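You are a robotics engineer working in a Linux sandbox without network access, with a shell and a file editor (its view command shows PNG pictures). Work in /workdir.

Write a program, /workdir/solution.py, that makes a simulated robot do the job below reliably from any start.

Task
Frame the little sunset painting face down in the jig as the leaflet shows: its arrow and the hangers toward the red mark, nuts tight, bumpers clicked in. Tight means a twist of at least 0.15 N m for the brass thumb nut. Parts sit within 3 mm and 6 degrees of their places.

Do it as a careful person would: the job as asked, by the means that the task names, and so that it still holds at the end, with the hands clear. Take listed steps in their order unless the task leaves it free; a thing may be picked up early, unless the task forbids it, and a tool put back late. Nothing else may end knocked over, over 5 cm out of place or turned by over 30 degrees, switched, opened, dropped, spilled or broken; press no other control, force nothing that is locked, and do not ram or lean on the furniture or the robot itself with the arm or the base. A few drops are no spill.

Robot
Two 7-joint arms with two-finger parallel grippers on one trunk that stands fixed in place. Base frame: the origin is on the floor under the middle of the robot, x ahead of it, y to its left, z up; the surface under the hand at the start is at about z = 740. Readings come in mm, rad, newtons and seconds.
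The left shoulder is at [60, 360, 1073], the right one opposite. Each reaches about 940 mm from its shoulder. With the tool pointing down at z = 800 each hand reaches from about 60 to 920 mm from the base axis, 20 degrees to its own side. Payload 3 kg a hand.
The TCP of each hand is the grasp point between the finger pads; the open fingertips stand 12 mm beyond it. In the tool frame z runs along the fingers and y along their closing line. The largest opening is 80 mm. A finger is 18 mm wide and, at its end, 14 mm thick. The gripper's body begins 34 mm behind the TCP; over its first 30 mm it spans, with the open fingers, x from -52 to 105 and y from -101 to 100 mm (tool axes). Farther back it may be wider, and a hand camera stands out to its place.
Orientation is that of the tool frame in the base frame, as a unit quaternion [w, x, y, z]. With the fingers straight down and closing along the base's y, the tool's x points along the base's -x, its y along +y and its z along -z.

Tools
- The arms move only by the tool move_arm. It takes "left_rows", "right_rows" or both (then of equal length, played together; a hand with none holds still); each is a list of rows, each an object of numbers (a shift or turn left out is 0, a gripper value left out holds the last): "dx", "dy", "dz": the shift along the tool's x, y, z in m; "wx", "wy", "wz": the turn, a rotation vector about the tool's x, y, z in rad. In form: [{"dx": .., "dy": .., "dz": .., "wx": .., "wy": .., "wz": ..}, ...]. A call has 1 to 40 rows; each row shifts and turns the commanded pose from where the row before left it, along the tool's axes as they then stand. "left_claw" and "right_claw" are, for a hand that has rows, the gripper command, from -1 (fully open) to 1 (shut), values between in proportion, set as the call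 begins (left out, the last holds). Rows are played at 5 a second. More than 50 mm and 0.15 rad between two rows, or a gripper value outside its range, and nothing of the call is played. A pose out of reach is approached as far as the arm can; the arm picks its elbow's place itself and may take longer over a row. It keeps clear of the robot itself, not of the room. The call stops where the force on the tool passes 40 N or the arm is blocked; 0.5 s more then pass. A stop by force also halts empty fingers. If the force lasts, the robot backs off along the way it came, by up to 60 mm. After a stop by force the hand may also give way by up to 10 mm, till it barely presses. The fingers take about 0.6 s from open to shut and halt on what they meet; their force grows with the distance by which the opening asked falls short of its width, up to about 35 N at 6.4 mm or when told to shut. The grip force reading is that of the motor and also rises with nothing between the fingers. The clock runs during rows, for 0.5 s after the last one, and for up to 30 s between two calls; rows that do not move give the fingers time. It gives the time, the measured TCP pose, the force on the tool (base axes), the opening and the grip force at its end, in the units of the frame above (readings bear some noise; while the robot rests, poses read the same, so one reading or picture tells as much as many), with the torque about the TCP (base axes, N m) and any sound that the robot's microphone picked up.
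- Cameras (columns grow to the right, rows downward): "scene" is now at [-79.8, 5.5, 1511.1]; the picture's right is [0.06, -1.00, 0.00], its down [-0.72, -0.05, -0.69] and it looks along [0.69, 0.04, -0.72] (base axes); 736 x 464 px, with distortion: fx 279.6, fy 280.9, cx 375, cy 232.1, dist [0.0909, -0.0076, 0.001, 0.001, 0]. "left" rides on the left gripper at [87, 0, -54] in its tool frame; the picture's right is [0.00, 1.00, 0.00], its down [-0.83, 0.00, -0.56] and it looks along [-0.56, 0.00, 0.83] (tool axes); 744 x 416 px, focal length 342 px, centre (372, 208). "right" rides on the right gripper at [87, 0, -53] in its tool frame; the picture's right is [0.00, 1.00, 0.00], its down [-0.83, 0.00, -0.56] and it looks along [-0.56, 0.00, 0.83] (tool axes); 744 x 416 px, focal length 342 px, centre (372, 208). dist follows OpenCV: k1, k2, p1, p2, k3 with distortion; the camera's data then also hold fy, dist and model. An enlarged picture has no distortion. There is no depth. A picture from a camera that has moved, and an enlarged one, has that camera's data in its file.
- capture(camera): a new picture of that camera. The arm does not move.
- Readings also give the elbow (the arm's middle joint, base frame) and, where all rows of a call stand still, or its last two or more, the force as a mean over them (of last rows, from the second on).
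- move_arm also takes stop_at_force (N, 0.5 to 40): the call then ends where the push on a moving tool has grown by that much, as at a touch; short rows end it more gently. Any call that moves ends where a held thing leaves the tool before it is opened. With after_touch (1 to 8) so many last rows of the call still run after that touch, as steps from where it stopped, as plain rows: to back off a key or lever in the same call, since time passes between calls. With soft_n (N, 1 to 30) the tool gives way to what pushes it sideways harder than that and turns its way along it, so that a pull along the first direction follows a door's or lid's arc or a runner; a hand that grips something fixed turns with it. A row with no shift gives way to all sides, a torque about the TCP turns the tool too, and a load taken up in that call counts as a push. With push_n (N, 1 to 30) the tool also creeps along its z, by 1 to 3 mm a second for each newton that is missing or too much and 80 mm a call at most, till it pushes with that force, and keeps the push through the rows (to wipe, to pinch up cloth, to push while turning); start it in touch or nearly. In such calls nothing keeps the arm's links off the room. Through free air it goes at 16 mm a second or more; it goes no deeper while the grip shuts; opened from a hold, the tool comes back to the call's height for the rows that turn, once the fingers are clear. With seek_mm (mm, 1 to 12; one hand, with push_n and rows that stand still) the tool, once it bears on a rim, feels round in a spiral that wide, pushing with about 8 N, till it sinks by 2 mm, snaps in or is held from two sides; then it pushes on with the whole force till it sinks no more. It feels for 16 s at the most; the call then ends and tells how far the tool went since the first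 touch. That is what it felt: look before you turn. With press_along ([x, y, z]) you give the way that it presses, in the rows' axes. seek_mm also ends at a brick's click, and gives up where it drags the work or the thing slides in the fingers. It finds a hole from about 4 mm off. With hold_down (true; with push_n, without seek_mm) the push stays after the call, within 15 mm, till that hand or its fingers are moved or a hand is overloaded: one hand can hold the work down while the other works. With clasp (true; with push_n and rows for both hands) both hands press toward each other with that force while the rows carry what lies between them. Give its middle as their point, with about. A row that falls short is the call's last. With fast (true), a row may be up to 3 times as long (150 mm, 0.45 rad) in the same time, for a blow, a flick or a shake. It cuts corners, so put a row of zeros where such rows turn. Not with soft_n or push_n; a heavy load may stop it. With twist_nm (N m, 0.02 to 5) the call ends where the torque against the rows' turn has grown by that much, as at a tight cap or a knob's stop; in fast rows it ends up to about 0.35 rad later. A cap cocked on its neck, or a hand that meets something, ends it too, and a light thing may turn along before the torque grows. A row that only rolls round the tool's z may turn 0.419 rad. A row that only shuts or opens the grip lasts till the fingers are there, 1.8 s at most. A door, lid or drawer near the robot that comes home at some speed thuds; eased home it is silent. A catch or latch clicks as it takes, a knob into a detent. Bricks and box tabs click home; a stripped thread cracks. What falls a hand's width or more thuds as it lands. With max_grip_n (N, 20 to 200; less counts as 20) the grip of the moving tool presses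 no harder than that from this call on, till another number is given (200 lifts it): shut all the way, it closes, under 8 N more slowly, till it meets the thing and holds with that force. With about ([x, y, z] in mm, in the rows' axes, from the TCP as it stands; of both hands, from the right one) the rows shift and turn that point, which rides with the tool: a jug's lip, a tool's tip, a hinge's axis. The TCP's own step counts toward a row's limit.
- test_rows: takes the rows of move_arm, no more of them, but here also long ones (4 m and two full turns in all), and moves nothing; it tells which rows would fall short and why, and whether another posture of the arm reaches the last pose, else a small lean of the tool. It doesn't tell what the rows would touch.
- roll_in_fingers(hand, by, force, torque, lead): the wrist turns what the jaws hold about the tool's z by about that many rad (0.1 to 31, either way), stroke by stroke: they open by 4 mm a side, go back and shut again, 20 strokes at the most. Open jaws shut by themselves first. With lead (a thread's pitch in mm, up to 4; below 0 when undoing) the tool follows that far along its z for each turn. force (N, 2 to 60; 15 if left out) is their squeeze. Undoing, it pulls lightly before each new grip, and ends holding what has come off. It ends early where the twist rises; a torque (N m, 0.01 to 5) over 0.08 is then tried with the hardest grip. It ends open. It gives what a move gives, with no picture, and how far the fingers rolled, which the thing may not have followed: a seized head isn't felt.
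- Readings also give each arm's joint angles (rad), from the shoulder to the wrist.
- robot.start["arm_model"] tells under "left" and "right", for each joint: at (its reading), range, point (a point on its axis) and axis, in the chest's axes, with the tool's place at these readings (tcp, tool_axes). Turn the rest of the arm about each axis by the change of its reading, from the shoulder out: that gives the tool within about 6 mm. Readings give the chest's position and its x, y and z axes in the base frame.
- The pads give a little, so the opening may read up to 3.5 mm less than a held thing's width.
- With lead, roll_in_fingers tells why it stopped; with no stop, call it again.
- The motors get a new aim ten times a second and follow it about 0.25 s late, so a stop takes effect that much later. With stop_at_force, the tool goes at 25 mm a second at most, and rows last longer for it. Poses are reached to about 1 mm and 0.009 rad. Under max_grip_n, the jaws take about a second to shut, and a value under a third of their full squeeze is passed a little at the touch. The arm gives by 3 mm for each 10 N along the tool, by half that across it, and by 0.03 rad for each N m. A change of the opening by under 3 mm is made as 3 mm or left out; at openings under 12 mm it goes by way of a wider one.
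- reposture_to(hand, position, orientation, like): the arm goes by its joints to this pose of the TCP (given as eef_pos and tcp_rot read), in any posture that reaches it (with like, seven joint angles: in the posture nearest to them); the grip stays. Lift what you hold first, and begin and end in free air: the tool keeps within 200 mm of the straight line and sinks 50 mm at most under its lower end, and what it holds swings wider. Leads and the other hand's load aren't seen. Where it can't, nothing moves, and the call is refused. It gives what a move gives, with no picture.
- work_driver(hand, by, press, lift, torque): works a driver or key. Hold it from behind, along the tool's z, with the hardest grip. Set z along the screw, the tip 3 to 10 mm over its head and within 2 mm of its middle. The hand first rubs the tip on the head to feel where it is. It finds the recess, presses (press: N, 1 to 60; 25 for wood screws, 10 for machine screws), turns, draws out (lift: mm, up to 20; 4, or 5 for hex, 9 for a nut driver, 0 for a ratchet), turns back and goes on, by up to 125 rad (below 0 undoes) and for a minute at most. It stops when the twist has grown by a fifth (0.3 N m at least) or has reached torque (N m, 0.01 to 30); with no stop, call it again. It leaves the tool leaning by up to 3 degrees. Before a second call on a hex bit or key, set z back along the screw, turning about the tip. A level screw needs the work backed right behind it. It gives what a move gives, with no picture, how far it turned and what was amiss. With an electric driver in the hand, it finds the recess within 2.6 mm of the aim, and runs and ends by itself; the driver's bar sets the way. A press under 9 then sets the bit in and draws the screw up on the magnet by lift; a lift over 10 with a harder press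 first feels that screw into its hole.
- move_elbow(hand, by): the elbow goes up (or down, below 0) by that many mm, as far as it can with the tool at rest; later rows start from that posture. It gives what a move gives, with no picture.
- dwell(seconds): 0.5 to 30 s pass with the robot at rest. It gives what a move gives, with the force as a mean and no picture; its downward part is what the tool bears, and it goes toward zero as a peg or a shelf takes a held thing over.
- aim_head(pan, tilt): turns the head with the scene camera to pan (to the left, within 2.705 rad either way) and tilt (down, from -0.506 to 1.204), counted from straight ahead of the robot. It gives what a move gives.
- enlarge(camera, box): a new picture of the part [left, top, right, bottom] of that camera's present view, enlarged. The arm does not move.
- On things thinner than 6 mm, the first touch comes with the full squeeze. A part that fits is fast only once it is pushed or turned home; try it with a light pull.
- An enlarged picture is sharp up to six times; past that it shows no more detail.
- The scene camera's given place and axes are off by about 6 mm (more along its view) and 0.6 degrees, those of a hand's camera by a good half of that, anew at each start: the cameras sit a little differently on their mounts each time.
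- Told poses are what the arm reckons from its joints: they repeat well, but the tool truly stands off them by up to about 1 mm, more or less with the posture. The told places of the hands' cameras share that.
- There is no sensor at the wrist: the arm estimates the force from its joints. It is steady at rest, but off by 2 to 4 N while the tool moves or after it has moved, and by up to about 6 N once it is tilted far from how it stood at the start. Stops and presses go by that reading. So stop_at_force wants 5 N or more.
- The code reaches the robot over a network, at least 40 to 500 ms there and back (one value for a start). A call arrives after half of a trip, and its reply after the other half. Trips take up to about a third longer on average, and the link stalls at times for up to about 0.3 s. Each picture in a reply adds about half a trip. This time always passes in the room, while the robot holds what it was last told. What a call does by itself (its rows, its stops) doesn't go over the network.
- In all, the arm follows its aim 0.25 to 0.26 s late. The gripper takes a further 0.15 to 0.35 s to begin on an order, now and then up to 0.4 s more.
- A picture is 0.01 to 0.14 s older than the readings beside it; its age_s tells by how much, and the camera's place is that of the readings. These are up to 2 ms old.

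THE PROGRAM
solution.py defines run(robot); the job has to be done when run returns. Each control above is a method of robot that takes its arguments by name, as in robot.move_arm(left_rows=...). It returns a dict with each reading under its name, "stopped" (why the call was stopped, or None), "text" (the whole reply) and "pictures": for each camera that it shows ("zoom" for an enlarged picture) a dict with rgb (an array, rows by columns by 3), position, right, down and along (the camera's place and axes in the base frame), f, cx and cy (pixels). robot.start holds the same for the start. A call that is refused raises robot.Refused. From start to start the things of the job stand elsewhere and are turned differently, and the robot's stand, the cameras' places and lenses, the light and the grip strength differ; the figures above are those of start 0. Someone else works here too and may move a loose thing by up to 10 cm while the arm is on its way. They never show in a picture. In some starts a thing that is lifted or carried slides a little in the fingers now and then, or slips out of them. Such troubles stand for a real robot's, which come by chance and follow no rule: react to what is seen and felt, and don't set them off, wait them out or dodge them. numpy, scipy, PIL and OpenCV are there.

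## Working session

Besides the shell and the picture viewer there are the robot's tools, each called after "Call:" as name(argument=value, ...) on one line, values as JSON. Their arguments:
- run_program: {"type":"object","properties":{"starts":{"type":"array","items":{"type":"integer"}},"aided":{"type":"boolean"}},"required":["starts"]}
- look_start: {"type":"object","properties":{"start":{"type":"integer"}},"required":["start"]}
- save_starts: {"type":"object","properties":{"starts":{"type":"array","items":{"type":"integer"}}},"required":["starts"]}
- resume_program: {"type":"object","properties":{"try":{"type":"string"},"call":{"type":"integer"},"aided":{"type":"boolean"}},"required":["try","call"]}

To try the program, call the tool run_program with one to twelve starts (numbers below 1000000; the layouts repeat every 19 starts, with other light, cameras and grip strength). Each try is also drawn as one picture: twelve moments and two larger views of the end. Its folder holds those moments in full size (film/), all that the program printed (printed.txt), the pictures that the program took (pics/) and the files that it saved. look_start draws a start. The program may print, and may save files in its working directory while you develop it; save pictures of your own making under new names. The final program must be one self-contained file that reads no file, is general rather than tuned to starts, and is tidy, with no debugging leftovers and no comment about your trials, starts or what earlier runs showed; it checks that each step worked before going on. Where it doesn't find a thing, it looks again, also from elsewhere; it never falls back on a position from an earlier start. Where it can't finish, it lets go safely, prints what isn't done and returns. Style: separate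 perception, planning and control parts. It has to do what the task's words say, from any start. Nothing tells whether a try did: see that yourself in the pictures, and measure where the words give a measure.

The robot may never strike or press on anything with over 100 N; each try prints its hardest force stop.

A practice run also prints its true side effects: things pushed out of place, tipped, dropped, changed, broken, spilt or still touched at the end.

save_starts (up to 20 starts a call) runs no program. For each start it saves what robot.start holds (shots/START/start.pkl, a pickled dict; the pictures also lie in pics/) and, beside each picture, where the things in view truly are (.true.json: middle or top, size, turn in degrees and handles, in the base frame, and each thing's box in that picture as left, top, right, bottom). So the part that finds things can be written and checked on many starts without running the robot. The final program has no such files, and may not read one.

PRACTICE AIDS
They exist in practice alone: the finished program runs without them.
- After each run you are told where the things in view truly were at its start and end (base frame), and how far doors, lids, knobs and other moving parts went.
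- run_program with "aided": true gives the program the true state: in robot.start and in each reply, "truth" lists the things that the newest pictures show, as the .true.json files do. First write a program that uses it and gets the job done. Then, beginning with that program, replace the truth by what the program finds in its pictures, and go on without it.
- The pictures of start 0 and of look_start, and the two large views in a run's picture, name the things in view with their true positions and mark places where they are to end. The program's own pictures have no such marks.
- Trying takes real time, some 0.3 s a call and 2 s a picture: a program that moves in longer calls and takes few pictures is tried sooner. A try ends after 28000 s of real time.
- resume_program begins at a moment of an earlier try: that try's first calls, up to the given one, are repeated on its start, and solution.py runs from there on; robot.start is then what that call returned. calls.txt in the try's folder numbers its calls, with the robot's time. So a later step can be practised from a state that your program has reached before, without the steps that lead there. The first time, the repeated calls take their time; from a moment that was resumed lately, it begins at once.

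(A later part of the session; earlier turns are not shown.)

View /tmp/m.jpg

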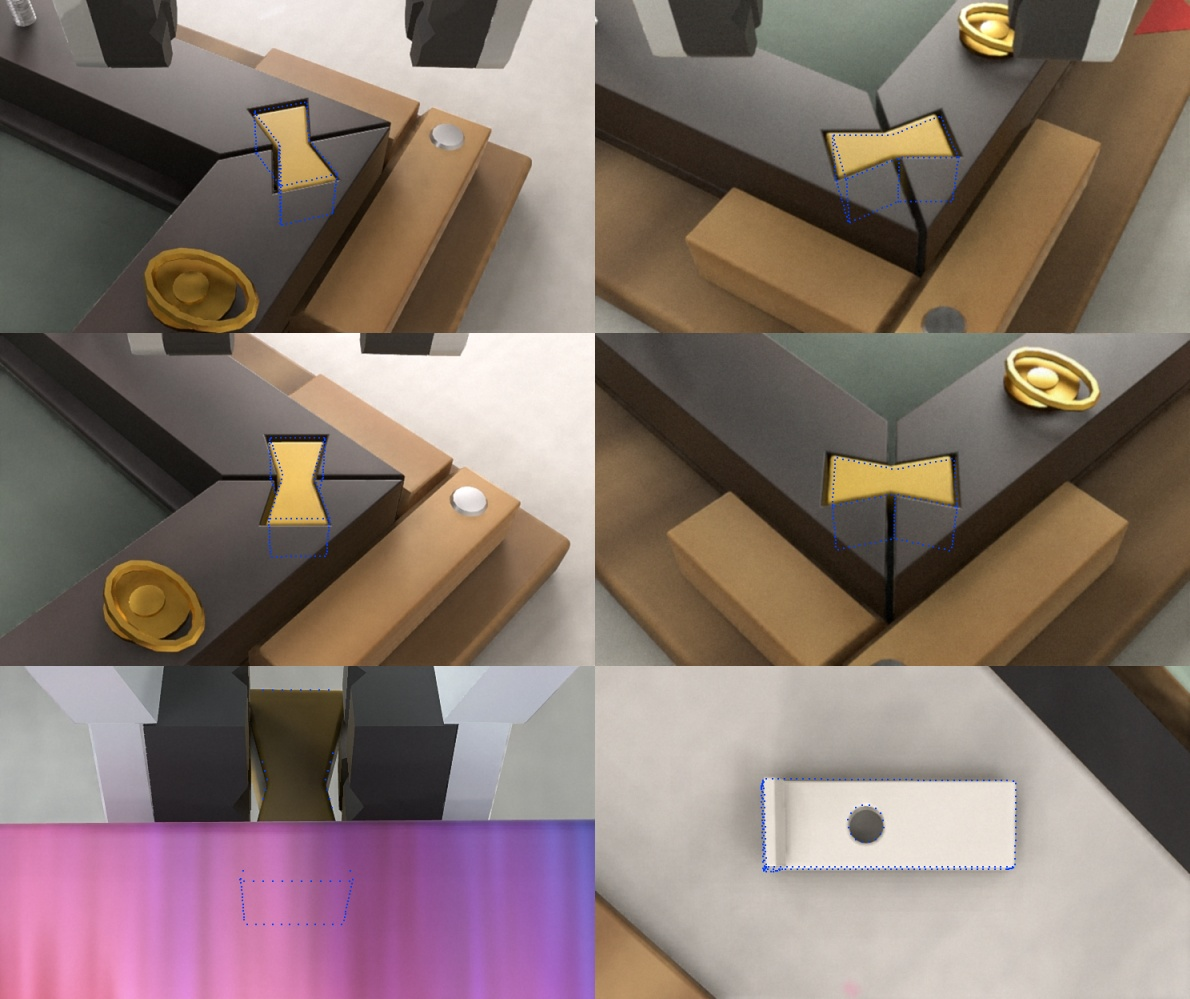

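```bash
cd /workdir; ls; ls src dev; wc -l src/*.py; ls runs | tail -15
```

```text
dev
old
pics
runs
shots
solution.py
src
start0
survey.py
survey.txt
dev:
ba.py
base0.py
build.sh
cal17.pkl
cal4.pkl
collect1.py
collect2.py
debug.py
dry.py
lib.py
m_bar.py
m_fing.py
m_jig.py
m_jig2.py
m_nut.py
m_small.py
measure.py
mont.py
off.py
stock
sub.py
t_small.py
x1.py
x10.py
x11.py
x12.py
x13.py
x14.py
x2.py
x3.py
x4.py
x5.py
x6.py
x7.py
x8.py
x9.py
x_survey.py
xs.py

src:
a_geometry.py
b_shapes.py
c_parts.py
d_fit.py
e_detect.py
f_kinematics.py
g_world.py
h_plan.py
i_arm.py
j_crew.py
k_look.py
l_skills.py
m_job.py
   104 src/a_geometry.py
   204 src/b_shapes.py
   231 src/c_parts.py
   300 src/d_fit.py
   470 src/e_detect.py
    76 src/f_kinematics.py
   149 src/g_world.py
   427 src/h_plan.py
   200 src/i_arm.py
    69 src/j_crew.py
   196 src/k_look.py
   384 src/l_skills.py
   115 src/m_job.py
  2925 total
039_start38
039_start39
039_start41
039_start42
039_start45
039_start47
039_start49
041_start47
042_start40
042_start42
042_start43
042_start44
042_start45
042_start46
042_start48
```

```bash
cd /workdir; cat src/a_geometry.py src/b_shapes.py src/c_parts.py
```

```text
import collections
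import contextlib
import copy
import functools
import itertools
import math
from dataclasses import dataclass, field

import cv2
import numpy as np
from scipy import ndimage
from scipy.spatial import ConvexHull
from scipy.spatial.transform import Rotation

# =============================================================================
# Geometry. Lengths are in mm, angles in degrees, poses are 4 x 4 matrices.
# =============================================================================

X, Y, Z = np.eye(3)


def unit(v):
    v = np.asarray(v, float)
    return v / np.maximum(np.linalg.norm(v, axis=-1, keepdims=True), 1e-12)


def shift(x=0.0, y=0.0, z=0.0):
    pose = np.eye(4)
    pose[:3, 3] = x, y, z
    return pose


def turn(axis, degrees):
    pose = np.eye(4)
    pose[:3, :3] = cv2.Rodrigues(unit(axis) * math.radians(degrees))[0]
    return pose


def from_axes(x, y, z, origin=(0, 0, 0)):
    pose = np.eye(4)
    pose[:3] = np.column_stack([x, y, z, origin])
    return pose


def nudge(step):
    """The pose made of a shift (mm) and a rotation vector (rad)."""
    pose = shift(*step[:3])
    pose[:3, :3] = cv2.Rodrigues(np.array(step[3:], float))[0]
    return pose


def step_of(pose):
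    """The inverse of nudge."""
    return np.r_[pose[:3, 3], Rotation.from_matrix(pose[:3, :3]).as_rotvec()]


def inverse(pose):
    out = np.eye(4)
    out[:3, :3] = pose[:3, :3].T
    out[:3, 3] = -pose[:3, :3].T @ pose[:3, 3]
    return out


def carry(pose, points):
    return np.asarray(points, float) @ pose[:3, :3].T + pose[:3, 3]


def placed(pose, origin):
    """The pose with the same orientation at another origin."""
    out = pose.copy()
    out[:3, 3] = origin
    return out


def raised(pose, height):
    return shift(z=height) @ pose


def angle_between(a, b):
    return math.degrees(math.acos(np.clip(unit(a) @ unit(b), -1, 1)))


def angle_apart(a, b):
    """The angle between the orientations of two poses."""
    return math.degrees(math.acos(np.clip((np.sum(a[:3, :3] * b[:3, :3]) - 1) / 2, -1, 1)))


def distance(a, b):
    return float(np.linalg.norm(a[:3, 3] - b[:3, 3]))


def heading(direction):
    return math.degrees(math.atan2(direction[1], direction[0]))


def swing(a, b):
    """The least turn that takes direction a to direction b."""
    axis = np.cross(a, b)
    if np.linalg.norm(axis) < 1e-9:
        axis = np.cross(a, X if abs(unit(a)[0]) < 0.9 else Y)
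    return turn(axis, angle_between(a, b))


DOWN = turn(Y, 180)  # the tool pointing down, its camera toward the robot


# =============================================================================
# Shapes: convex solids for hiding and touching, and edges for matching pictures.
# =============================================================================

class Solid:
    """A convex solid, held as the planes that bound it."""

    def __init__(self, corners):
        self.corners = np.asarray(corners, float)
        planes = ConvexHull(self.corners).equations
        self.planes = planes[np.unique(np.round(planes, 4), axis=0, return_index=True)[1]]
        self.middle = (self.corners.min(0) + self.corners.max(0)) / 2
        self.radius = np.linalg.norm(self.corners - self.middle, axis=1).max()

    def gap(self, points):
        """How far each point is outside at least; below zero it is inside."""
        return (self.planes[:, :3] @ points.T + self.planes[:, 3:]).max(0)

    def hides(self, points, eye):
        """Which points lie behind the solid as seen from eye."""
        rays = eye - points
        length2 = np.sum(rays * rays, axis=1)
        along = np.clip(np.sum((self.middle - points) * rays, axis=1) / length2, 0, 1)
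        near = np.linalg.norm(points + along[:, None] * rays - self.middle, axis=1) < self.radius
        hidden = np.zeros(len(points), bool)
        if near.any():
            start = points[near] @ self.planes[:, :3].T + self.planes[:, 3] + 0.03
            rate = rays[near] @ self.planes[:, :3].T
            rate = np.where(np.abs(rate) < 1e-9, 1e-9, rate)
            cross = -start / rate
            enter = np.where(rate < 0, cross, 0).max(1)
            leave = np.where(rate > 0, cross, 1).min(1)
            hidden[near] = np.minimum(leave, 1) > np.maximum(enter, 0)
        return hidden


def box_corners(x, y, z):
    return np.array(list(itertools.product(x, y, z)), float)


def rectangle(x, y):
    return np.array([(x[0], y[0]), (x[1], y[0]), (x[1], y[1]), (x[0], y[1])], float)


def circle(radius, x=0.0, y=0.0, sides=32):
    angles = np.arange(sides) * 2 * np.pi / sides
    fair = radius * (1 + (np.pi / sides) ** 2 / 3)
    return np.c_[x + fair * np.cos(angles), y + fair * np.sin(angles)]


def ring(outline, z):
    """An outline as points in space, counter-clockwise from above."""
    outline = np.asarray(outline, float)
    ahead = np.roll(outline, -1, axis=0)
    if np.sum(outline[:, 0] * ahead[:, 1] - outline[:, 1] * ahead[:, 0]) < 0:
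        outline = outline[::-1]
    return np.c_[outline, np.full(len(outline), z)]


class Shape:
    """A rigid thing. Each edge knows its two faces, how round it is, and
    whether it shows only as an outline (on a curved wall)."""

    def __init__(self, spacing):
        self.spacing = spacing
        self.solids = []
        self.edges = []

    def edge(self, a, b, face1, face2, rounding=0.0, smooth=False, weight=1.0):
        self.edges.append(np.r_[a, b, face1, face2, rounding, smooth, weight])

    def solid(self, corners, pose=np.eye(4)):
        self.solids.append(Solid(carry(pose, corners)))

    def loft(self, rings, pose=np.eye(4), rounding=0.0, smooth=False, pieces=None, rims=None):
        """A body through rings that lie above one another. rims weighs each ring's edges."""
        rings = [carry(pose, r) for r in rings]
        count, up = len(rings[0]), pose[:3, 2]
        walls = [unit(np.cross(np.roll(low, -1, axis=0) - low, high - low))
                 for low, high in zip(rings, rings[1:])]
        faces = [np.tile(-up, (count, 1))] + walls + [np.tile(up, (count, 1))]
        for k, points in enumerate(rings):
            weight = 1.0 if rims is None else rims[k]
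            for i in range(count):
                if weight:
                    self.edge(points[i], points[(i + 1) % count], faces[k][i], faces[k + 1][i],
                              rounding, weight=weight)
                if k + 1 < len(rings):
                    self.edge(points[i], rings[k + 1][i], walls[k][i - 1], walls[k][i],
                              0.0 if smooth else rounding, smooth)
        for piece in pieces or [range(count)]:
            self.solid(np.vstack([points[list(piece)] for points in rings]))

    def prism(self, outline, z, **options):
        self.loft([ring(outline, z[0]), ring(outline, z[1])], **options)

    def lathe(self, profile, x=0.0, y=0.0, sides=32, **options):
        self.loft([ring(circle(r, x, y, sides), z) for r, z in profile], smooth=True, **options)

    def mark(self, outline, z, face=Z, weight=1.0):
        """An outline that lies flat in a face: a print, or the rim of a hole."""
        points = ring(outline, z)
        for a, b in zip(points, np.roll(points, -1, axis=0)):
            self.edge(a, b, face, face, weight=weight)

    def finish(self):
        """Spreads sample points along the edges."""
        self.edges = edges = np.array(self.edges).reshape(-1, 15)
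        lengths = np.linalg.norm(edges[:, 3:6] - edges[:, :3], axis=1)
        counts = np.maximum(1, np.round(lengths / self.spacing)).astype(int)
        self.owner = np.repeat(np.arange(len(edges)), counts)
        self.share = np.concatenate([(np.arange(n) + 0.5) / n for n in counts] or [[]])
        self.lay_samples(edges)
        self.corners = np.vstack([s.corners for s in self.solids])
        self.low, self.high = self.corners.min(0), self.corners.max(0)
        self.middle = (self.low + self.high) / 2
        self.radius = np.linalg.norm(self.corners - self.middle, axis=1).max()
        points = np.vstack([self.corners, self.sharp_points])
        self.feelers = points[np.unique(np.round(points / 1.5), axis=0, return_index=True)[1]]
        return self

    def lay_samples(self, edges):
        rows = edges[self.owner]
        span = rows[:, 3:6] - rows[:, :3]
        self.tangents = unit(span)
        self.face1, self.face2 = rows[:, 6:9], rows[:, 9:12]
        self.bisectors = unit(self.face1 + self.face2)
        self.rounding, self.smooth = rows[:, 12], rows[:, 13] > 0
        self.sharp_points = rows[:, :3] + self.share[:, None] * span
        inset = self.rounding / np.sum(self.bisectors * self.face1, axis=1)
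        self.cores = self.sharp_points - inset[:, None] * self.bisectors
        pitch = np.linalg.norm(span, axis=1) / np.bincount(self.owner)[self.owner]
        self.weights = rows[:, 14] * np.minimum(1.0, pitch / self.spacing)

    def hides(self, points, eye):
        hidden = np.zeros(len(points), bool)
        for solid in self.solids:
            hidden |= solid.hides(points, eye)
        return hidden

    def edge_points(self, eye):
        """Where the samples seem to lie from eye, which of them face it, and which are outline."""
        sight = unit(eye - self.cores)
        front1 = np.sum(sight * self.face1, axis=1) > 0
        front2 = np.sum(sight * self.face2, axis=1) > 0
        outline = front1 != front2
        grazing = unit(np.cross(sight, self.tangents))
        grazing *= np.sign(np.sum(grazing * self.bisectors, axis=1))[:, None]
        points = self.cores + self.rounding[:, None] * np.where(outline[:, None], grazing, self.bisectors)
        return points, outline | (front1 & ~self.smooth), outline

    def visible(self, eye):
        """The samples that show from eye: their numbers, places and whether they are outline."""
        points, facing, outline = self.edge_points(eye)
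        chosen = np.flatnonzero(facing)
        chosen = chosen[~self.hides(self.sharp_points[chosen], eye)]
        return chosen, points[chosen], outline[chosen]


@dataclass(eq=False)
class Body:
    """A shape at a pose."""
    shape: Shape
    pose: np.ndarray

    @property
    def middle(self):
        return carry(self.pose, self.shape.middle)

    def hides(self, points, eye):
        local = inverse(self.pose)
        return self.shape.hides(carry(local, points), carry(local, eye))

    @property
    def corners(self):
        return carry(self.pose, self.shape.corners)

    @property
    def inner(self):
        """Points well inside the body."""
        return carry(self.pose, self.shape.middle + 0.7 * (self.shape.feelers - self.shape.middle))

    def overlaps(self, other):
        """Whether a good part of this body lies within the other."""
        inner = carry(inverse(other.pose), self.inner)
        return np.mean(np.any([solid.gap(inner) < 0 for solid in other.shape.solids], axis=0)) > 0.2

    def gap(self, points, beyond=30.0):
        """The least distance of points from the body, or beyond if they are all farther."""
        local, least = carry(inverse(self.pose), points), beyond
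        local = local[np.all((local > self.shape.low - beyond) & (local < self.shape.high + beyond), axis=1)]
        if len(local):
            least = min(least, *(solid.gap(local).min() for solid in self.shape.solids))
        return least

    def clearance(self, other, beyond=30.0):
        if np.linalg.norm(self.middle - other.middle) > self.shape.radius + other.shape.radius + beyond:
            return beyond
        return min(self.gap(carry(other.pose, other.shape.feelers), beyond),
                   other.gap(carry(self.pose, self.shape.feelers), beyond))


# =============================================================================
# The kit and the hand. A part's z points up once it is built in.
# =============================================================================

SIDEWAYS = from_axes(X, Z, -Y)  # lays an outline drawn in x and z out along y
JIG_THICKNESS = 12.0
FRAME_HALF = np.array([90.0, 115.5])
BAR_WIDTH, BAR_HEIGHT, LIP_HEIGHT = 26.0, 21.0, 4.6
STUD_INSET, STUD_TOP, THREAD_PITCH = 12.9, 41.0, 0.8
POCKET_INSET = 21.5  # from the frame's corner along the mitre
HOLE_OFFSET, HOLE_DEPTH = 62.0, 8.0
HANGERS = [(x, STUD_INSET, BAR_HEIGHT + 2) for x in (-60.0, 60.0)]
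PAINTING_HALF, PAINTING_THICKNESS, CROSSBAR = np.array([63.5, 89.0]), 16.0, 20.0
FINGER_TIP = 12.0


def jig_shape():
    """Origin in the middle of the felt, x toward the red mark."""
    shape = Shape(4)
    shape.prism(rectangle((-120.2, 120.2), (-145.3, 145.3)), (-JIG_THICKNESS, 0), rounding=1, rims=(0.1, 1))
    shape.mark(rectangle((-90.6, 90.6), (-116.2, 116.2)), 0)
    shape.mark([(100, -14.2), (117.2, 0), (100, 14.2)], 0, weight=3)
    for sx, sy in itertools.product((-1, 1), repeat=2):
        for inner, sign, span, pose in ((91.0, sx, (-sy * 71.2, -sy * 133.9), SIDEWAYS),
                                        (116.55, sy, (sx * 50.6, sx * 91), from_axes(Y, Z, X))):
            profile = np.array([(0, 0), (17.5, 0), (17.5, 12.8), (3, 12.8), (0, 8)]) + (inner, 0)
            shape.prism(profile * (sign, 1), sorted(span), pose=pose)
        shape.mark(circle(3.8, sx * 100.5, sy * 126.1, 16), 13.3)
    return shape.finish()


def bar_shape(half, holes=False, hangers=False):
    """Origin in the middle of the outer lower edge, y toward the inside of the frame."""
    shape = Shape(2.5)
    corner, along, into = np.array([half, 0]), unit([-1, 1]), unit([-1, -1])
    pocket = corner + along * POCKET_INSET
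    end = np.array([corner, pocket - 3.86 * along, pocket - 6.56 * along + 11.15 * into,
                    pocket + 6.56 * along + 11.15 * into, pocket + 3.86 * along, corner + (-BAR_WIDTH, BAR_WIDTH)])
    shape.prism(np.vstack([end, end[::-1] * (-1, 1)]), (LIP_HEIGHT, BAR_HEIGHT), rims=(0.3, 1))
    shape.prism([(half, 0), (half - 32, 32), (32 - half, 32), (-half, 0)], (0, LIP_HEIGHT),
                rounding=1, rims=(1, 0.3))
    shape.lathe([(2.5, BAR_HEIGHT), (2.5, STUD_TOP - 2), (1.2, STUD_TOP)], 0, STUD_INSET, 12, rims=(1, 0, 0.5))
    for side in (-1, 1):
        if holes:
            shape.mark(circle(7.27, side * HOLE_OFFSET, STUD_INSET), BAR_HEIGHT)
        if hangers:
            shape.solid(box_corners((side * 52, side * 72), (3, 23), (BAR_HEIGHT, BAR_HEIGHT + 5)))
    return shape.finish()


def peg_shape():
    shape = Shape(1)
    shape.prism([(0, -3.15), (10.9, -6), (10.9, 6), (0, 3.15), (-10.9, 6), (-10.9, -6)], (-6.5, 6.5),
                rounding=0.6, pieces=((0, 1, 2, 3), (3, 4, 5, 0)))
    return shape.finish()


def clip_shape():
    """Origin under the hole, x toward the long end."""
    shape = Shape(1)
    shape.prism(rectangle((-16.7, 25.3), (-7, 7)), (0, 5.7), rounding=0.4)
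    shape.prism([(-16.7, 0), (-16.7, -5.3), (-14.9, -5.3), (-13.6, -2), (-13.6, 0)], (-7, 7),
                pose=SIDEWAYS, rounding=0.3)
    shape.mark(circle(3, sides=16), 5.7, weight=2)
    shape.mark(circle(3, sides=16), 0, -Z, weight=2)
    return shape.finish()


def nut_shape():
    """Origin under the boss."""
    shape = Shape(1)
    shape.lathe([(9.55, 3.2), (10.9, 4), (10.9, 9.4), (9.75, 11)], rims=(1, 0.3, 0.3, 1))
    shape.lathe([(4.75, 0), (5.35, 0.6), (5.35, 3.2)], sides=24, rims=(1, 0.3, 0.5))
    shape.mark(circle(2.86, sides=16), 11, weight=2)
    shape.mark(circle(3.46, sides=16), 0, -Z, weight=2)
    return shape.finish()


def bumper_shape():
    shape = Shape(1)
    shape.lathe([(6, -8.5), (7, -7.5), (7, 7.5), (6, 8.5)], sides=24, rims=(1, 0.3, 0.3, 1))
    return shape.finish()


def painting_shape():
    """Origin in the middle of the painted face, z toward its back, x along the arrow."""
    shape = Shape(4)
    (x, y), back, canvas = PAINTING_HALF, PAINTING_THICKNESS, 4.0
    shape.prism(rectangle((-x, x), (-y, y)), (0, back), rounding=0.8, rims=(1, 0.3))
    shape.solids.clear()
    shape.solid(box_corners((-x, x), (-y, y), (0, canvas)))
    shape.solid(box_corners((-44.5, 44.5), (-CROSSBAR / 2, CROSSBAR / 2), (0, back)))
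    shape.mark(rectangle((1 - x, x - 1), (1 - y, y - 1)), back)
    shape.mark([(29.5, 0), (8, 7.2), (8, 2), (-28.5, 2), (-28.5, -2), (8, -2), (8, -7.2)], back, weight=2)
    for side in (-1, 1):
        shape.solid(box_corners((side * 44.5, side * x), (-y, y), (0, back)))
        shape.solid(box_corners((-x, x), (side * 70, side * y), (0, back)))
        shape.mark(rectangle((-44.5, 44.5), (side * CROSSBAR / 2, side * 70)), back)
    return shape.finish()


def rack_shape():
    shape = Shape(3)
    shape.prism(rectangle((-60, 60), (-50, 50)), (0, 8), rounding=0.5)
    for side in (-1, 1):
        shape.prism(rectangle((-56, 56), (side * 36.3, side * 46.7)), (8, 32), rounding=0.5, rims=(0.5, 1))
    return shape.finish()


def board_shape():
    shape = Shape(4)
    shape.prism(rectangle((-75, 75), (-125, 125)), (0, 8), rounding=1, rims=(0.3, 1))
    shape.prism(rectangle((38, 60), (-70, 115)), (8, 16), rounding=0.5, rims=(0.5, 1))
    return shape.finish()


def easel_kit_shape():
    """The kit of the next work place: a tray of parts, and a canvas that stands behind it."""
    shape = Shape(4)
    shape.prism(rectangle((-100, 100), (-95, 95)), (0, 8), rounding=0.5, rims=(0.3, 1))
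    shape.prism(rectangle((146, 205), (-66, 54)), (0, 8), rounding=0.5, rims=(0.3, 1))
    shape.prism(rectangle((167.5, 183.5), (-97, 81)), (10, 137), rounding=0.8)
    shape.solid(box_corners((-95, 78), (-84, 95), (0, 36)))
    shape.solid(box_corners((0, 80), (0, 80), (0, 80)))
    return shape.finish()


def leaflet_shape():
    """Origin in the middle of the foot, x up the sheet."""
    shape = Shape(6)
    shape.prism(rectangle((0, 306), (-214.5, 214.5)), (-8, 0), rims=(0, 1))
    for x in (7.5, 96.5, 185, 274):
        shape.edge((x, -205, 0), (x, 205, 0), Z, Z)
    for x, y in ((7.5, -205), (96.5, -102.5), (7.5, 0), (96.5, 102.5), (7.5, 205)):
        shape.edge((x, y, 0), (274, y, 0), Z, Z)
    shape.mark(rectangle((11, 80.5), (-144.5, -60.5)), 0, weight=3)
    return shape.finish()


@functools.lru_cache(maxsize=None)
def finger_shape(opening, margin=0.0):
    """Both fingers in the tool's frame, grown by a margin."""
    shape = Shape(1.5)
    half, tip = 8.4 + margin, 10.5 + margin
    corner = [(half - 2.6 + 2.6 * math.cos(a), tip - 2.6 + 2.6 * math.sin(a)) for a in np.radians([0, 30, 60, 90])]
    pad = [(half, -6.5), *corner, *[(-x, z) for x, z in corner[::-1]], (-half, -6.5)]
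    for side in (-1, 1):
        def span(inner, outer):
            return side * (opening / 2 + np.array([inner - margin, outer + margin]))
        shape.loft([ring(pad, y) for y in sorted(-span(-0.2, 14.5))], pose=SIDEWAYS, smooth=True)
        shape.solid(box_corners((-half + 3, half - 3), span(0, 14), (tip - 1, FINGER_TIP + margin)))
        shape.loft([ring(rectangle((-half - 3.1, half + 3.1), span(22.3, 30.2)), -33),
                    ring(rectangle((-half - 0.35, half + 0.35), span(7.85, 15.5)), -6.5)], rims=(0, 1))
    return shape.finish()


def palm_shape():
    """The gripper's body with camera and wrist, in the tool's frame."""
    shape = Shape(4)
    shape.loft([ring(rectangle((-27, 27), (-101, 101)), -98), ring(rectangle((-22, 22), (-101, 101)), -46),
                ring(rectangle((-15, 15), (-98, 98)), -33)])
    shape.prism(rectangle((-53, -20), (-22, 22)), (-82, -45))
    shape.prism([(20, -82), (85, -82), (105, -67), (85, -45), (67, -58), (20, -70)], (-19, 19), pose=SIDEWAYS)
    shape.prism(circle(50, sides=8), (-240, -98))
    return shape.finish()


JIG, RACK, BOARD, LEAFLET, PALM = jig_shape(), rack_shape(), board_shape(), leaflet_shape(), palm_shape()
EASEL_KIT = easel_kit_shape()
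HANGER_BAR = bar_shape(FRAME_HALF[1], hangers=True)
DRILLED_BAR = bar_shape(FRAME_HALF[1], holes=True)
SHORT_BAR = bar_shape(FRAME_HALF[0])
PEG, CLIP, NUT, BUMPER, PAINTING = peg_shape(), clip_shape(), nut_shape(), bumper_shape(), painting_shape()
BARS = (HANGER_BAR, DRILLED_BAR, SHORT_BAR)
NAMES = {HANGER_BAR: "hanger bar", DRILLED_BAR: "drilled bar", SHORT_BAR: "short bar", PEG: "peg", CLIP: "clip",
         NUT: "nut", BUMPER: "bumper", PAINTING: "painting", RACK: "rack", BOARD: "board", JIG: "jig",
         LEAFLET: "leaflet", EASEL_KIT: "easel kit"}
KIT = {HANGER_BAR: 1, DRILLED_BAR: 1, SHORT_BAR: 2, PEG: 4, PAINTING: 1, CLIP: 4, NUT: 4, BUMPER: 2}
CAMERA = from_axes(Y, unit([-0.8267, 0, -0.5627]), unit([-0.5627, 0, 0.8267]), (86.6, 0, -54))  # in the tool's frame

# The ways in which a small part can lie: how it is tipped, and the headings that tell it apart.
LIES = {
    PEG: [(tip, range(0, 180, 12)) for tip in (np.eye(4), turn(X, 90), turn(Y, 90))],
    CLIP: [(tip, range(0, 360, 8)) for tip in (turn(Y, 7), turn(X, 180), turn(X, 90), turn(X, -90))],
    NUT: [(np.eye(4), [0]), (turn(X, 180), [0])] + [(turn(Y, a), range(0, 360, 30)) for a in (30, 55, 90)],
    BUMPER: [(np.eye(4), [0]), (turn(Y, 90), range(0, 180, 15))],
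}
ROUND = (NUT, BUMPER)


def stances(shape, side):
    """The directions in a part's frame that point up when it rests on level ground, each with the
    quarter turns that it then lacks to stand upright. Round parts may lie with a given side up."""
    if shape is PEG:
        return [(sign * axis, lack) for sign in (1, -1) for axis, lack in ((Z, 0), (Y, 1), (X, 1))]
    if shape is CLIP:
        return [(turn(Y, 7)[2, :3], 0), (Y, 1), (-Y, 1), (-Z, 2)]
    if shape in ROUND:
        side = unit(side * (1, 1, 0) + (1e-9, 0, 0))
        return [(Z, 0), (side, 1), (-side, 1), (-Z, 2 if shape is NUT else 0)]
    return [(Z, 0), (-Z, 2)]


def stance(body):
    """The nearest stance of a body, the quarter turns that it lacks, and the angle to it."""
    up = body.pose[2, :3]
    nearest, lack = max(stances(body.shape, up), key=lambda pair: pair[0] @ up)
    return nearest, lack, angle_between(nearest, up)


def alike(body, pose):
    """Of the poses in which a body looks the same, the one nearest to a given pose."""
    if body.shape in ROUND:
        axis = body.pose[:3, 2] * (-1 if body.shape is BUMPER and body.pose[:3, 2] @ pose[:3, 2] < 0 else 1)
        return placed(swing(pose[:3, 2], axis) @ pose, body.pose[:3, 3])
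    twins = [np.eye(4)] + [turn(axis, 180) for axis in (X, Y, Z) if body.shape is PEG]
    return min((body.pose @ twin for twin in twins), key=lambda twin: angle_apart(twin, pose))


def set_down(shape, attitude, spot):
    """The body in an attitude with its middle over a spot and its lowest point on it."""
    corners = carry(placed(attitude, (0, 0, 0)), shape.corners)
    middle = attitude[:3, :3] @ shape.middle
    return Body(shape, placed(attitude, np.asarray(spot) - (middle[0], middle[1], corners[:, 2].min())))


def laid_flat(body, ground):
    """The body in its nearest stance on the ground."""
    return set_down(body.shape, body.pose @ swing(stance(body)[0], body.pose[2, :3]), (*body.middle[:2], ground))
```

```bash
cd /workdir; cat src/d_fit.py
```

```text
# =============================================================================
# Perception: pictures, and fitting shapes to the edges in them.
# =============================================================================

class View:
    """One picture without distortion, with the pose of its camera."""

    def __init__(self, picture, mount, opening):
        self.rgb = picture["rgb"].astype(np.float32)
        self.image = cv2.GaussianBlur(self.rgb, (0, 0), 0.7)
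        self.size = np.array(self.rgb.shape[1::-1])
        self.focal = picture["f"]
        self.centre = np.array([picture["cx"], picture["cy"]]) - 0.5
        left, _, right = np.linalg.svd(np.column_stack([picture["right"], picture["down"], picture["along"]]))
        self.told = from_axes(*(left @ right).T, picture["position"])
        self.mount = mount
        self.opening = opening  # of the fingers, which hide a part of the picture

    @property
    def pose(self):
        return self.told @ self.mount.correction

    @property
    def tool(self):
        return self.told @ self.mount.tool

    @property
    def screens(self):
        return [] if self.opening is None else [Body(finger_shape(round(self.opening), 1.0), self.tool)]

    @property
    def eye(self):
        return self.pose[:3, 3]

    def project(self, points):
        local = carry(inverse(self.pose), points)
        return self.focal * local[..., :2] / np.maximum(local[..., 2:], 1.0) + self.centre

    def rays(self, pixels):
        flat = (np.asarray(pixels, float) - self.centre) / self.focal
        return np.concatenate([flat, np.ones_like(flat[..., :1])], axis=-1) @ self.pose[:3, :3].T

    def onto(self, pixels, height):
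        """Where pixels meet a level plane."""
        rays = self.rays(pixels)
        return self.eye + rays * ((height - self.eye[2]) / np.minimum(rays[..., 2:], -1e-3))

    def scale(self, points):
        """Pixels per mm at points."""
        return self.focal / np.maximum((points - self.eye) @ self.pose[:3, 2], 1.0)

    def shows(self, points, margin=3, screens=()):
        """Which points are in the picture and not behind something."""
        pixels = self.project(points)
        shown = np.all((pixels > margin) & (pixels < self.size - 1 - margin), axis=1)
        shown &= (points - self.eye) @ self.pose[:3, 2] > 20
        for body in (*self.screens, *screens):
            if shown.any():
                shown[shown] = ~body.hides(points[shown], self.eye)
        return shown

    def white(self):
        """The colour of the bright grey things in the picture."""
        pixels = self.image[::4, ::4].reshape(-1, 3)
        grey = pixels[pixels.min(1) > 0.72 * pixels.max(1)]
        if len(grey) < 50:
            return np.full(3, 220.0)
        return np.median(grey[grey.min(1) >= np.percentile(grey.min(1), 80)], axis=0)

    @property
    def balanced(self):
        return self.image / self.white.astype(np.float32)

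    def tints(self, points):
        """The colours at points, as shares of white."""
        return self.colours(self.project(points)) / self.white

    def colours(self, pixels):
        pixels = np.asarray(pixels, np.float32)
        if pixels.size == 0:
            return np.zeros(pixels.shape[:-1] + (3,), np.float32)
        grid = pixels.reshape(len(pixels), -1, 2)
        found = cv2.remap(self.image, grid, None, cv2.INTER_LINEAR, borderMode=cv2.BORDER_REPLICATE)
        return found.reshape(pixels.shape[:-1] + (3,))


class Mount:
    """Where a camera and the tool that carries it truly are, seen from the camera's told pose."""

    def __init__(self):
        self.correction = np.eye(4)
        self.tool = inverse(CAMERA)


class Trace:
    """The edges of a body as one view should show them."""

    def __init__(self, view, body, screens=()):
        self.view, self.body = view, body
        chosen, local, outline = body.shape.visible(carry(inverse(body.pose), view.eye))
        shown = view.shows(carry(body.pose, local), screens=screens)
        self.chosen, self.local, self.outline = chosen[shown], local[shown], outline[shown]
        self.points = carry(body.pose, self.local)
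        self.pixels = view.project(self.points)
        ahead = view.project(self.points + 0.1 * body.shape.tangents[self.chosen] @ body.pose[:3, :3].T)
        self.scale = view.scale(self.points)
        seen_length = np.linalg.norm(ahead - self.pixels, axis=1) / (0.1 * self.scale)
        self.along = unit(ahead - self.pixels)
        self.across = self.along[:, ::-1] * (-1, 1)
        self.weights = body.shape.weights[self.chosen] * np.minimum(1.0, seen_length)

    def search(self, reach_mm):
        """For each sample, the offset in pixels of the likeliest edge, and its contrast."""
        if not len(self.pixels):
            return np.zeros(0), np.zeros(0)
        reach = np.clip(reach_mm * self.scale, 1.5, 45)
        steps = np.arange(-math.ceil(reach.max()) - 2, math.ceil(reach.max()) + 3)
        lines = self.pixels[:, None] + steps[None, :, None] * self.across[:, None]
        width = np.clip(0.4 * self.body.shape.spacing * self.scale, 1.0, 5.0)[:, None] * self.along
        profile = sum(self.view.colours(lines + k * width[:, None]) for k in (-1, -0.5, 0, 0.5, 1)) / 5
        slope = np.linalg.norm(profile[:, 2:] - profile[:, :-2], axis=2)
        contrast = slope / (profile[:, 1:-1].mean(2) + 25)
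        before, here, after = slope[:, :-2], slope[:, 1:-1], slope[:, 2:]
        offsets = steps[2:-2] + 0.5 * (before - after) / np.minimum(before - 2 * here + after, -1e-6)
        peaks = (here >= before) & (here > after) & (np.abs(offsets) <= reach[:, None])
        merit = np.where(peaks, np.sqrt(contrast[:, 1:-1]), 0)
        merit *= np.exp(-0.5 * np.minimum((offsets / reach[:, None]) ** 2, 4) * 1.5)
        best = (np.arange(len(merit)), merit.argmax(1))
        found = merit[best] > 0
        return np.where(found, offsets[best], 0), np.where(found, contrast[:, 1:-1][best], 0)

    def pull(self):
        """How each sample's pixel moves across its edge when its point moves in the base frame."""
        pose = self.view.pose
        flat = (self.pixels - self.view.centre) / self.view.focal
        local = np.c_[self.across, -np.sum(self.across * flat, axis=1)] * self.scale[:, None]
        return local @ pose[:3, :3].T

    def body_slopes(self):
        pull = self.pull() @ self.body.pose[:3, :3]
        return np.c_[pull, np.cross(self.local, pull)]

    def camera_slopes(self):
        pose = self.view.pose
        pull = self.pull() @ pose[:3, :3]
        return -np.c_[pull, np.cross(carry(inverse(pose), self.points), pull)]

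    def trust(self, offsets, contrast, reach_mm):
        """The weight of each found edge in a fit, in 1 / pixels squared."""
        spread = np.maximum(0.45 * reach_mm * self.scale, 0.6)
        firm = np.clip((contrast - 0.02) / 0.12, 0, 1)
        return self.weights * firm / (1 + (offsets / spread) ** 2) / (0.5 + (0.15 * self.scale) ** 2)

    def agreement(self):
        """The length of the edges that show where they should, and of those that should show,
        each spread over the directions across them."""
        offsets, contrast = self.search(0.9)
        near = np.exp(-0.5 * (offsets / np.hypot(0.3 * self.scale, 0.5)) ** 2)
        lengths = self.weights * self.body.shape.spacing * np.where(self.outline, 1.0, 0.6)
        across = unit(self.pull()[:, :2])
        shown = lengths * near * np.clip((contrast - 0.025) / 0.06, 0, 1)
        return [(across.T * weights) @ across for weights in (shown, lengths)]


@dataclass
class Prior:
    """What is known of a pose beforehand: its spread along and about some axes, in mm and degrees."""
    pose: np.ndarray
    along: tuple = (30, 30, 30)
    about: tuple = (30, 30, 30)
    axes: np.ndarray = field(default_factory=lambda: np.eye(3))

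    def terms(self, body):
        """The normal equations that pull a step of the body toward the prior."""
        rotation, middle = body.pose[:3, :3], body.shape.middle
        error = np.r_[body.middle - carry(self.pose, middle),
                      Rotation.from_matrix(rotation @ self.pose[:3, :3].T).as_rotvec()]
        slopes = np.kron(np.eye(2), rotation)
        slopes[:3, 3:] = rotation @ np.cross(np.eye(3), middle).T
        whiten = np.kron(np.eye(2), self.axes.T) / np.r_[self.along, np.radians(self.about)][:, None]
        slopes = whiten @ slopes
        return slopes.T @ slopes, -slopes.T @ whiten @ error


def lying(pose, height=0.3):
    """The prior of a thing that lies on a level surface."""
    return Prior(pose, (50, 50, height), (0.02, 0.02, 60))


@dataclass
class Match:
    """A body fitted to views. support is the share of its edges that show, evidence their length in mm."""
    body: Body
    support: float
    evidence: float
    balance: float
    supports: np.ndarray
    slacks: np.ndarray

    @property
    def merit(self):
        return self.evidence * self.support ** 2


def fit(body, views, reaches, prior=None, screens=(), play=0.3, mounts=(), slacks=None):
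    """Moves a copy of body, and the given mounts, till its edges lie on those in the views.
    Each view has a slack of about play mm, as the arm is not quite where it tells."""
    body, prior = Body(body.shape, body.pose), prior or Prior(body.pose)
    first = 6 + 6 * len(mounts)
    slacks = np.zeros((len(views), 3)) if slacks is None else np.array(slacks)

    def traces():
        return [Trace(view, Body(body.shape, shift(*slack) @ body.pose), screens) for view, slack in zip(views, slacks)]

    for reach in reaches:
        normal = np.diag(np.r_[np.zeros(6), np.tile([1 / 25] * 3 + [1e4] * 3, len(mounts)),
                               np.full(slacks.size, 1 / play ** 2)])
        right = -np.diag(normal) * np.concatenate(
            [np.zeros(6), *(step_of(mount.correction) for mount in mounts), slacks.ravel()])
        normal[:6, :6], right[:6] = prior.terms(body)
        for k, trace in enumerate(traces()):
            offsets, contrast = trace.search(reach)
            slopes = np.zeros((len(offsets), len(right)))
            slopes[:, :6] = trace.body_slopes()
            slopes[:, first + 3 * k:first + 3 * k + 3] = trace.pull()
            if trace.view.mount in mounts:
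                slopes[:, 6 + 6 * mounts.index(trace.view.mount):][:, :6] = trace.camera_slopes()
            weighted = slopes.T * trace.trust(offsets, contrast, reach)
            normal += weighted @ slopes
            right += weighted @ offsets
        step = np.linalg.solve(normal, right)
        body.pose = body.pose @ nudge(step[:6])
        for k, mount in enumerate(mounts):
            mount.correction = mount.correction @ nudge(step[6 + 6 * k:12 + 6 * k])
        slacks += step[first:].reshape(-1, 3)
    tallies = np.array([trace.agreement() for trace in traces()]) + 1e-6 * np.eye(2) * [[[[0]], [[1]]]]
    shown, expected = np.trace(tallies, axis1=2, axis2=3).T
    shares = np.linalg.eigvals(np.linalg.solve(*tallies.sum(0)[::-1])).real
    return Match(body, shown.sum() / expected.sum(), shown.sum(), shares.min() / max(shares.max(), 1e-6),
                 shown / expected, slacks)


class EdgeField:
    """How strongly a square of a view shows an edge in each of eight directions."""

    def __init__(self, view, point, radius, density):
        scale = view.scale(point)
        self.zoom = min(1.0, density / scale)
        self.half = math.ceil(radius * scale * self.zoom) + 2
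        self.centre = view.project(point)
        size = 2 * self.half + 1
        source = cv2.GaussianBlur(view.rgb, (0, 0), 0.7 / self.zoom) if self.zoom < 0.9 else view.image
        warp = np.c_[np.eye(2) * self.zoom, self.half - self.zoom * self.centre]
        patch = cv2.warpAffine(source, warp, (size, size), borderMode=cv2.BORDER_REPLICATE)
        dx, dy = (cv2.Sobel(patch, cv2.CV_32F, *order, scale=0.25) for order in ((1, 0), (0, 1)))
        xx, xy, yy = (np.sum(a * b, axis=2) for a, b in ((dx, dx), (dx, dy), (dy, dy)))
        slopes = np.array([np.sqrt(np.maximum(c * c * xx + 2 * c * s * xy + s * s * yy, 0))
                           for c, s in circle(1, sides=16)[:8].tolist()]) / (patch.mean(2) + 25)
        strength = np.clip((slopes - 1.5 * np.roll(slopes, 4, axis=0) - 0.01) / 0.12, 0, 1) ** 0.7
        self.strength = np.array([cv2.GaussianBlur(layer, (0, 0), 0.6) for layer in strength]).ravel()
        self.size = size

    def scores(self, trace, shifts):
        """The mean strength under a trace for each shift of it, in pixels of this field."""
        keep = slice(None, None, 1 + len(trace.pixels) // 160)
        x, y = np.round((trace.pixels[keep] - self.centre) * self.zoom + self.half).astype(int).T
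        layer = np.round(np.arctan2(*trace.across[keep].T[::-1]) * 8 / np.pi).astype(int) % 8
        places = ((layer * self.size + y) * self.size + x)[:, None] + shifts @ (1, self.size)
        weights = trace.weights[keep] * np.where(trace.outline[keep], 1.0, 0.6)
        return weights @ self.strength.take(places, mode="clip") / (weights.sum() + 3)


def slid(view, bodies, reach, screens=(), density=2.0):
    """Slides each body level, by up to reach mm, to where its edges show best. Returns pairs of score and body."""
    point = np.mean([body.middle for body in bodies], axis=0)
    radius = max(1.15 * body.shape.radius + np.linalg.norm(body.middle - point) for body in bodies)
    edges = EdgeField(view, point, radius + reach, density)
    span = math.ceil(reach * view.scale(point) * edges.zoom)
    shifts = np.argwhere(np.hypot(*np.mgrid[-span:span + 1, -span:span + 1]) <= span) - span
    found = []
    for body in bodies:
        trace = Trace(view, body, screens)
        scores = edges.scores(trace, shifts)
        middle = body.middle
        offset = view.onto(view.project(middle) + shifts[scores.argmax()] / edges.zoom, middle[2]) - middle
        found.append((scores.max(), Body(body.shape, shift(*offset) @ body.pose)))
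    return found


def best_first(pairs):
    return sorted(pairs, key=lambda pair: -pair[0])


def hunt(view, bodies, reach, screens=(), density=2.0):
    return best_first(slid(view, bodies, reach, screens, density))
```

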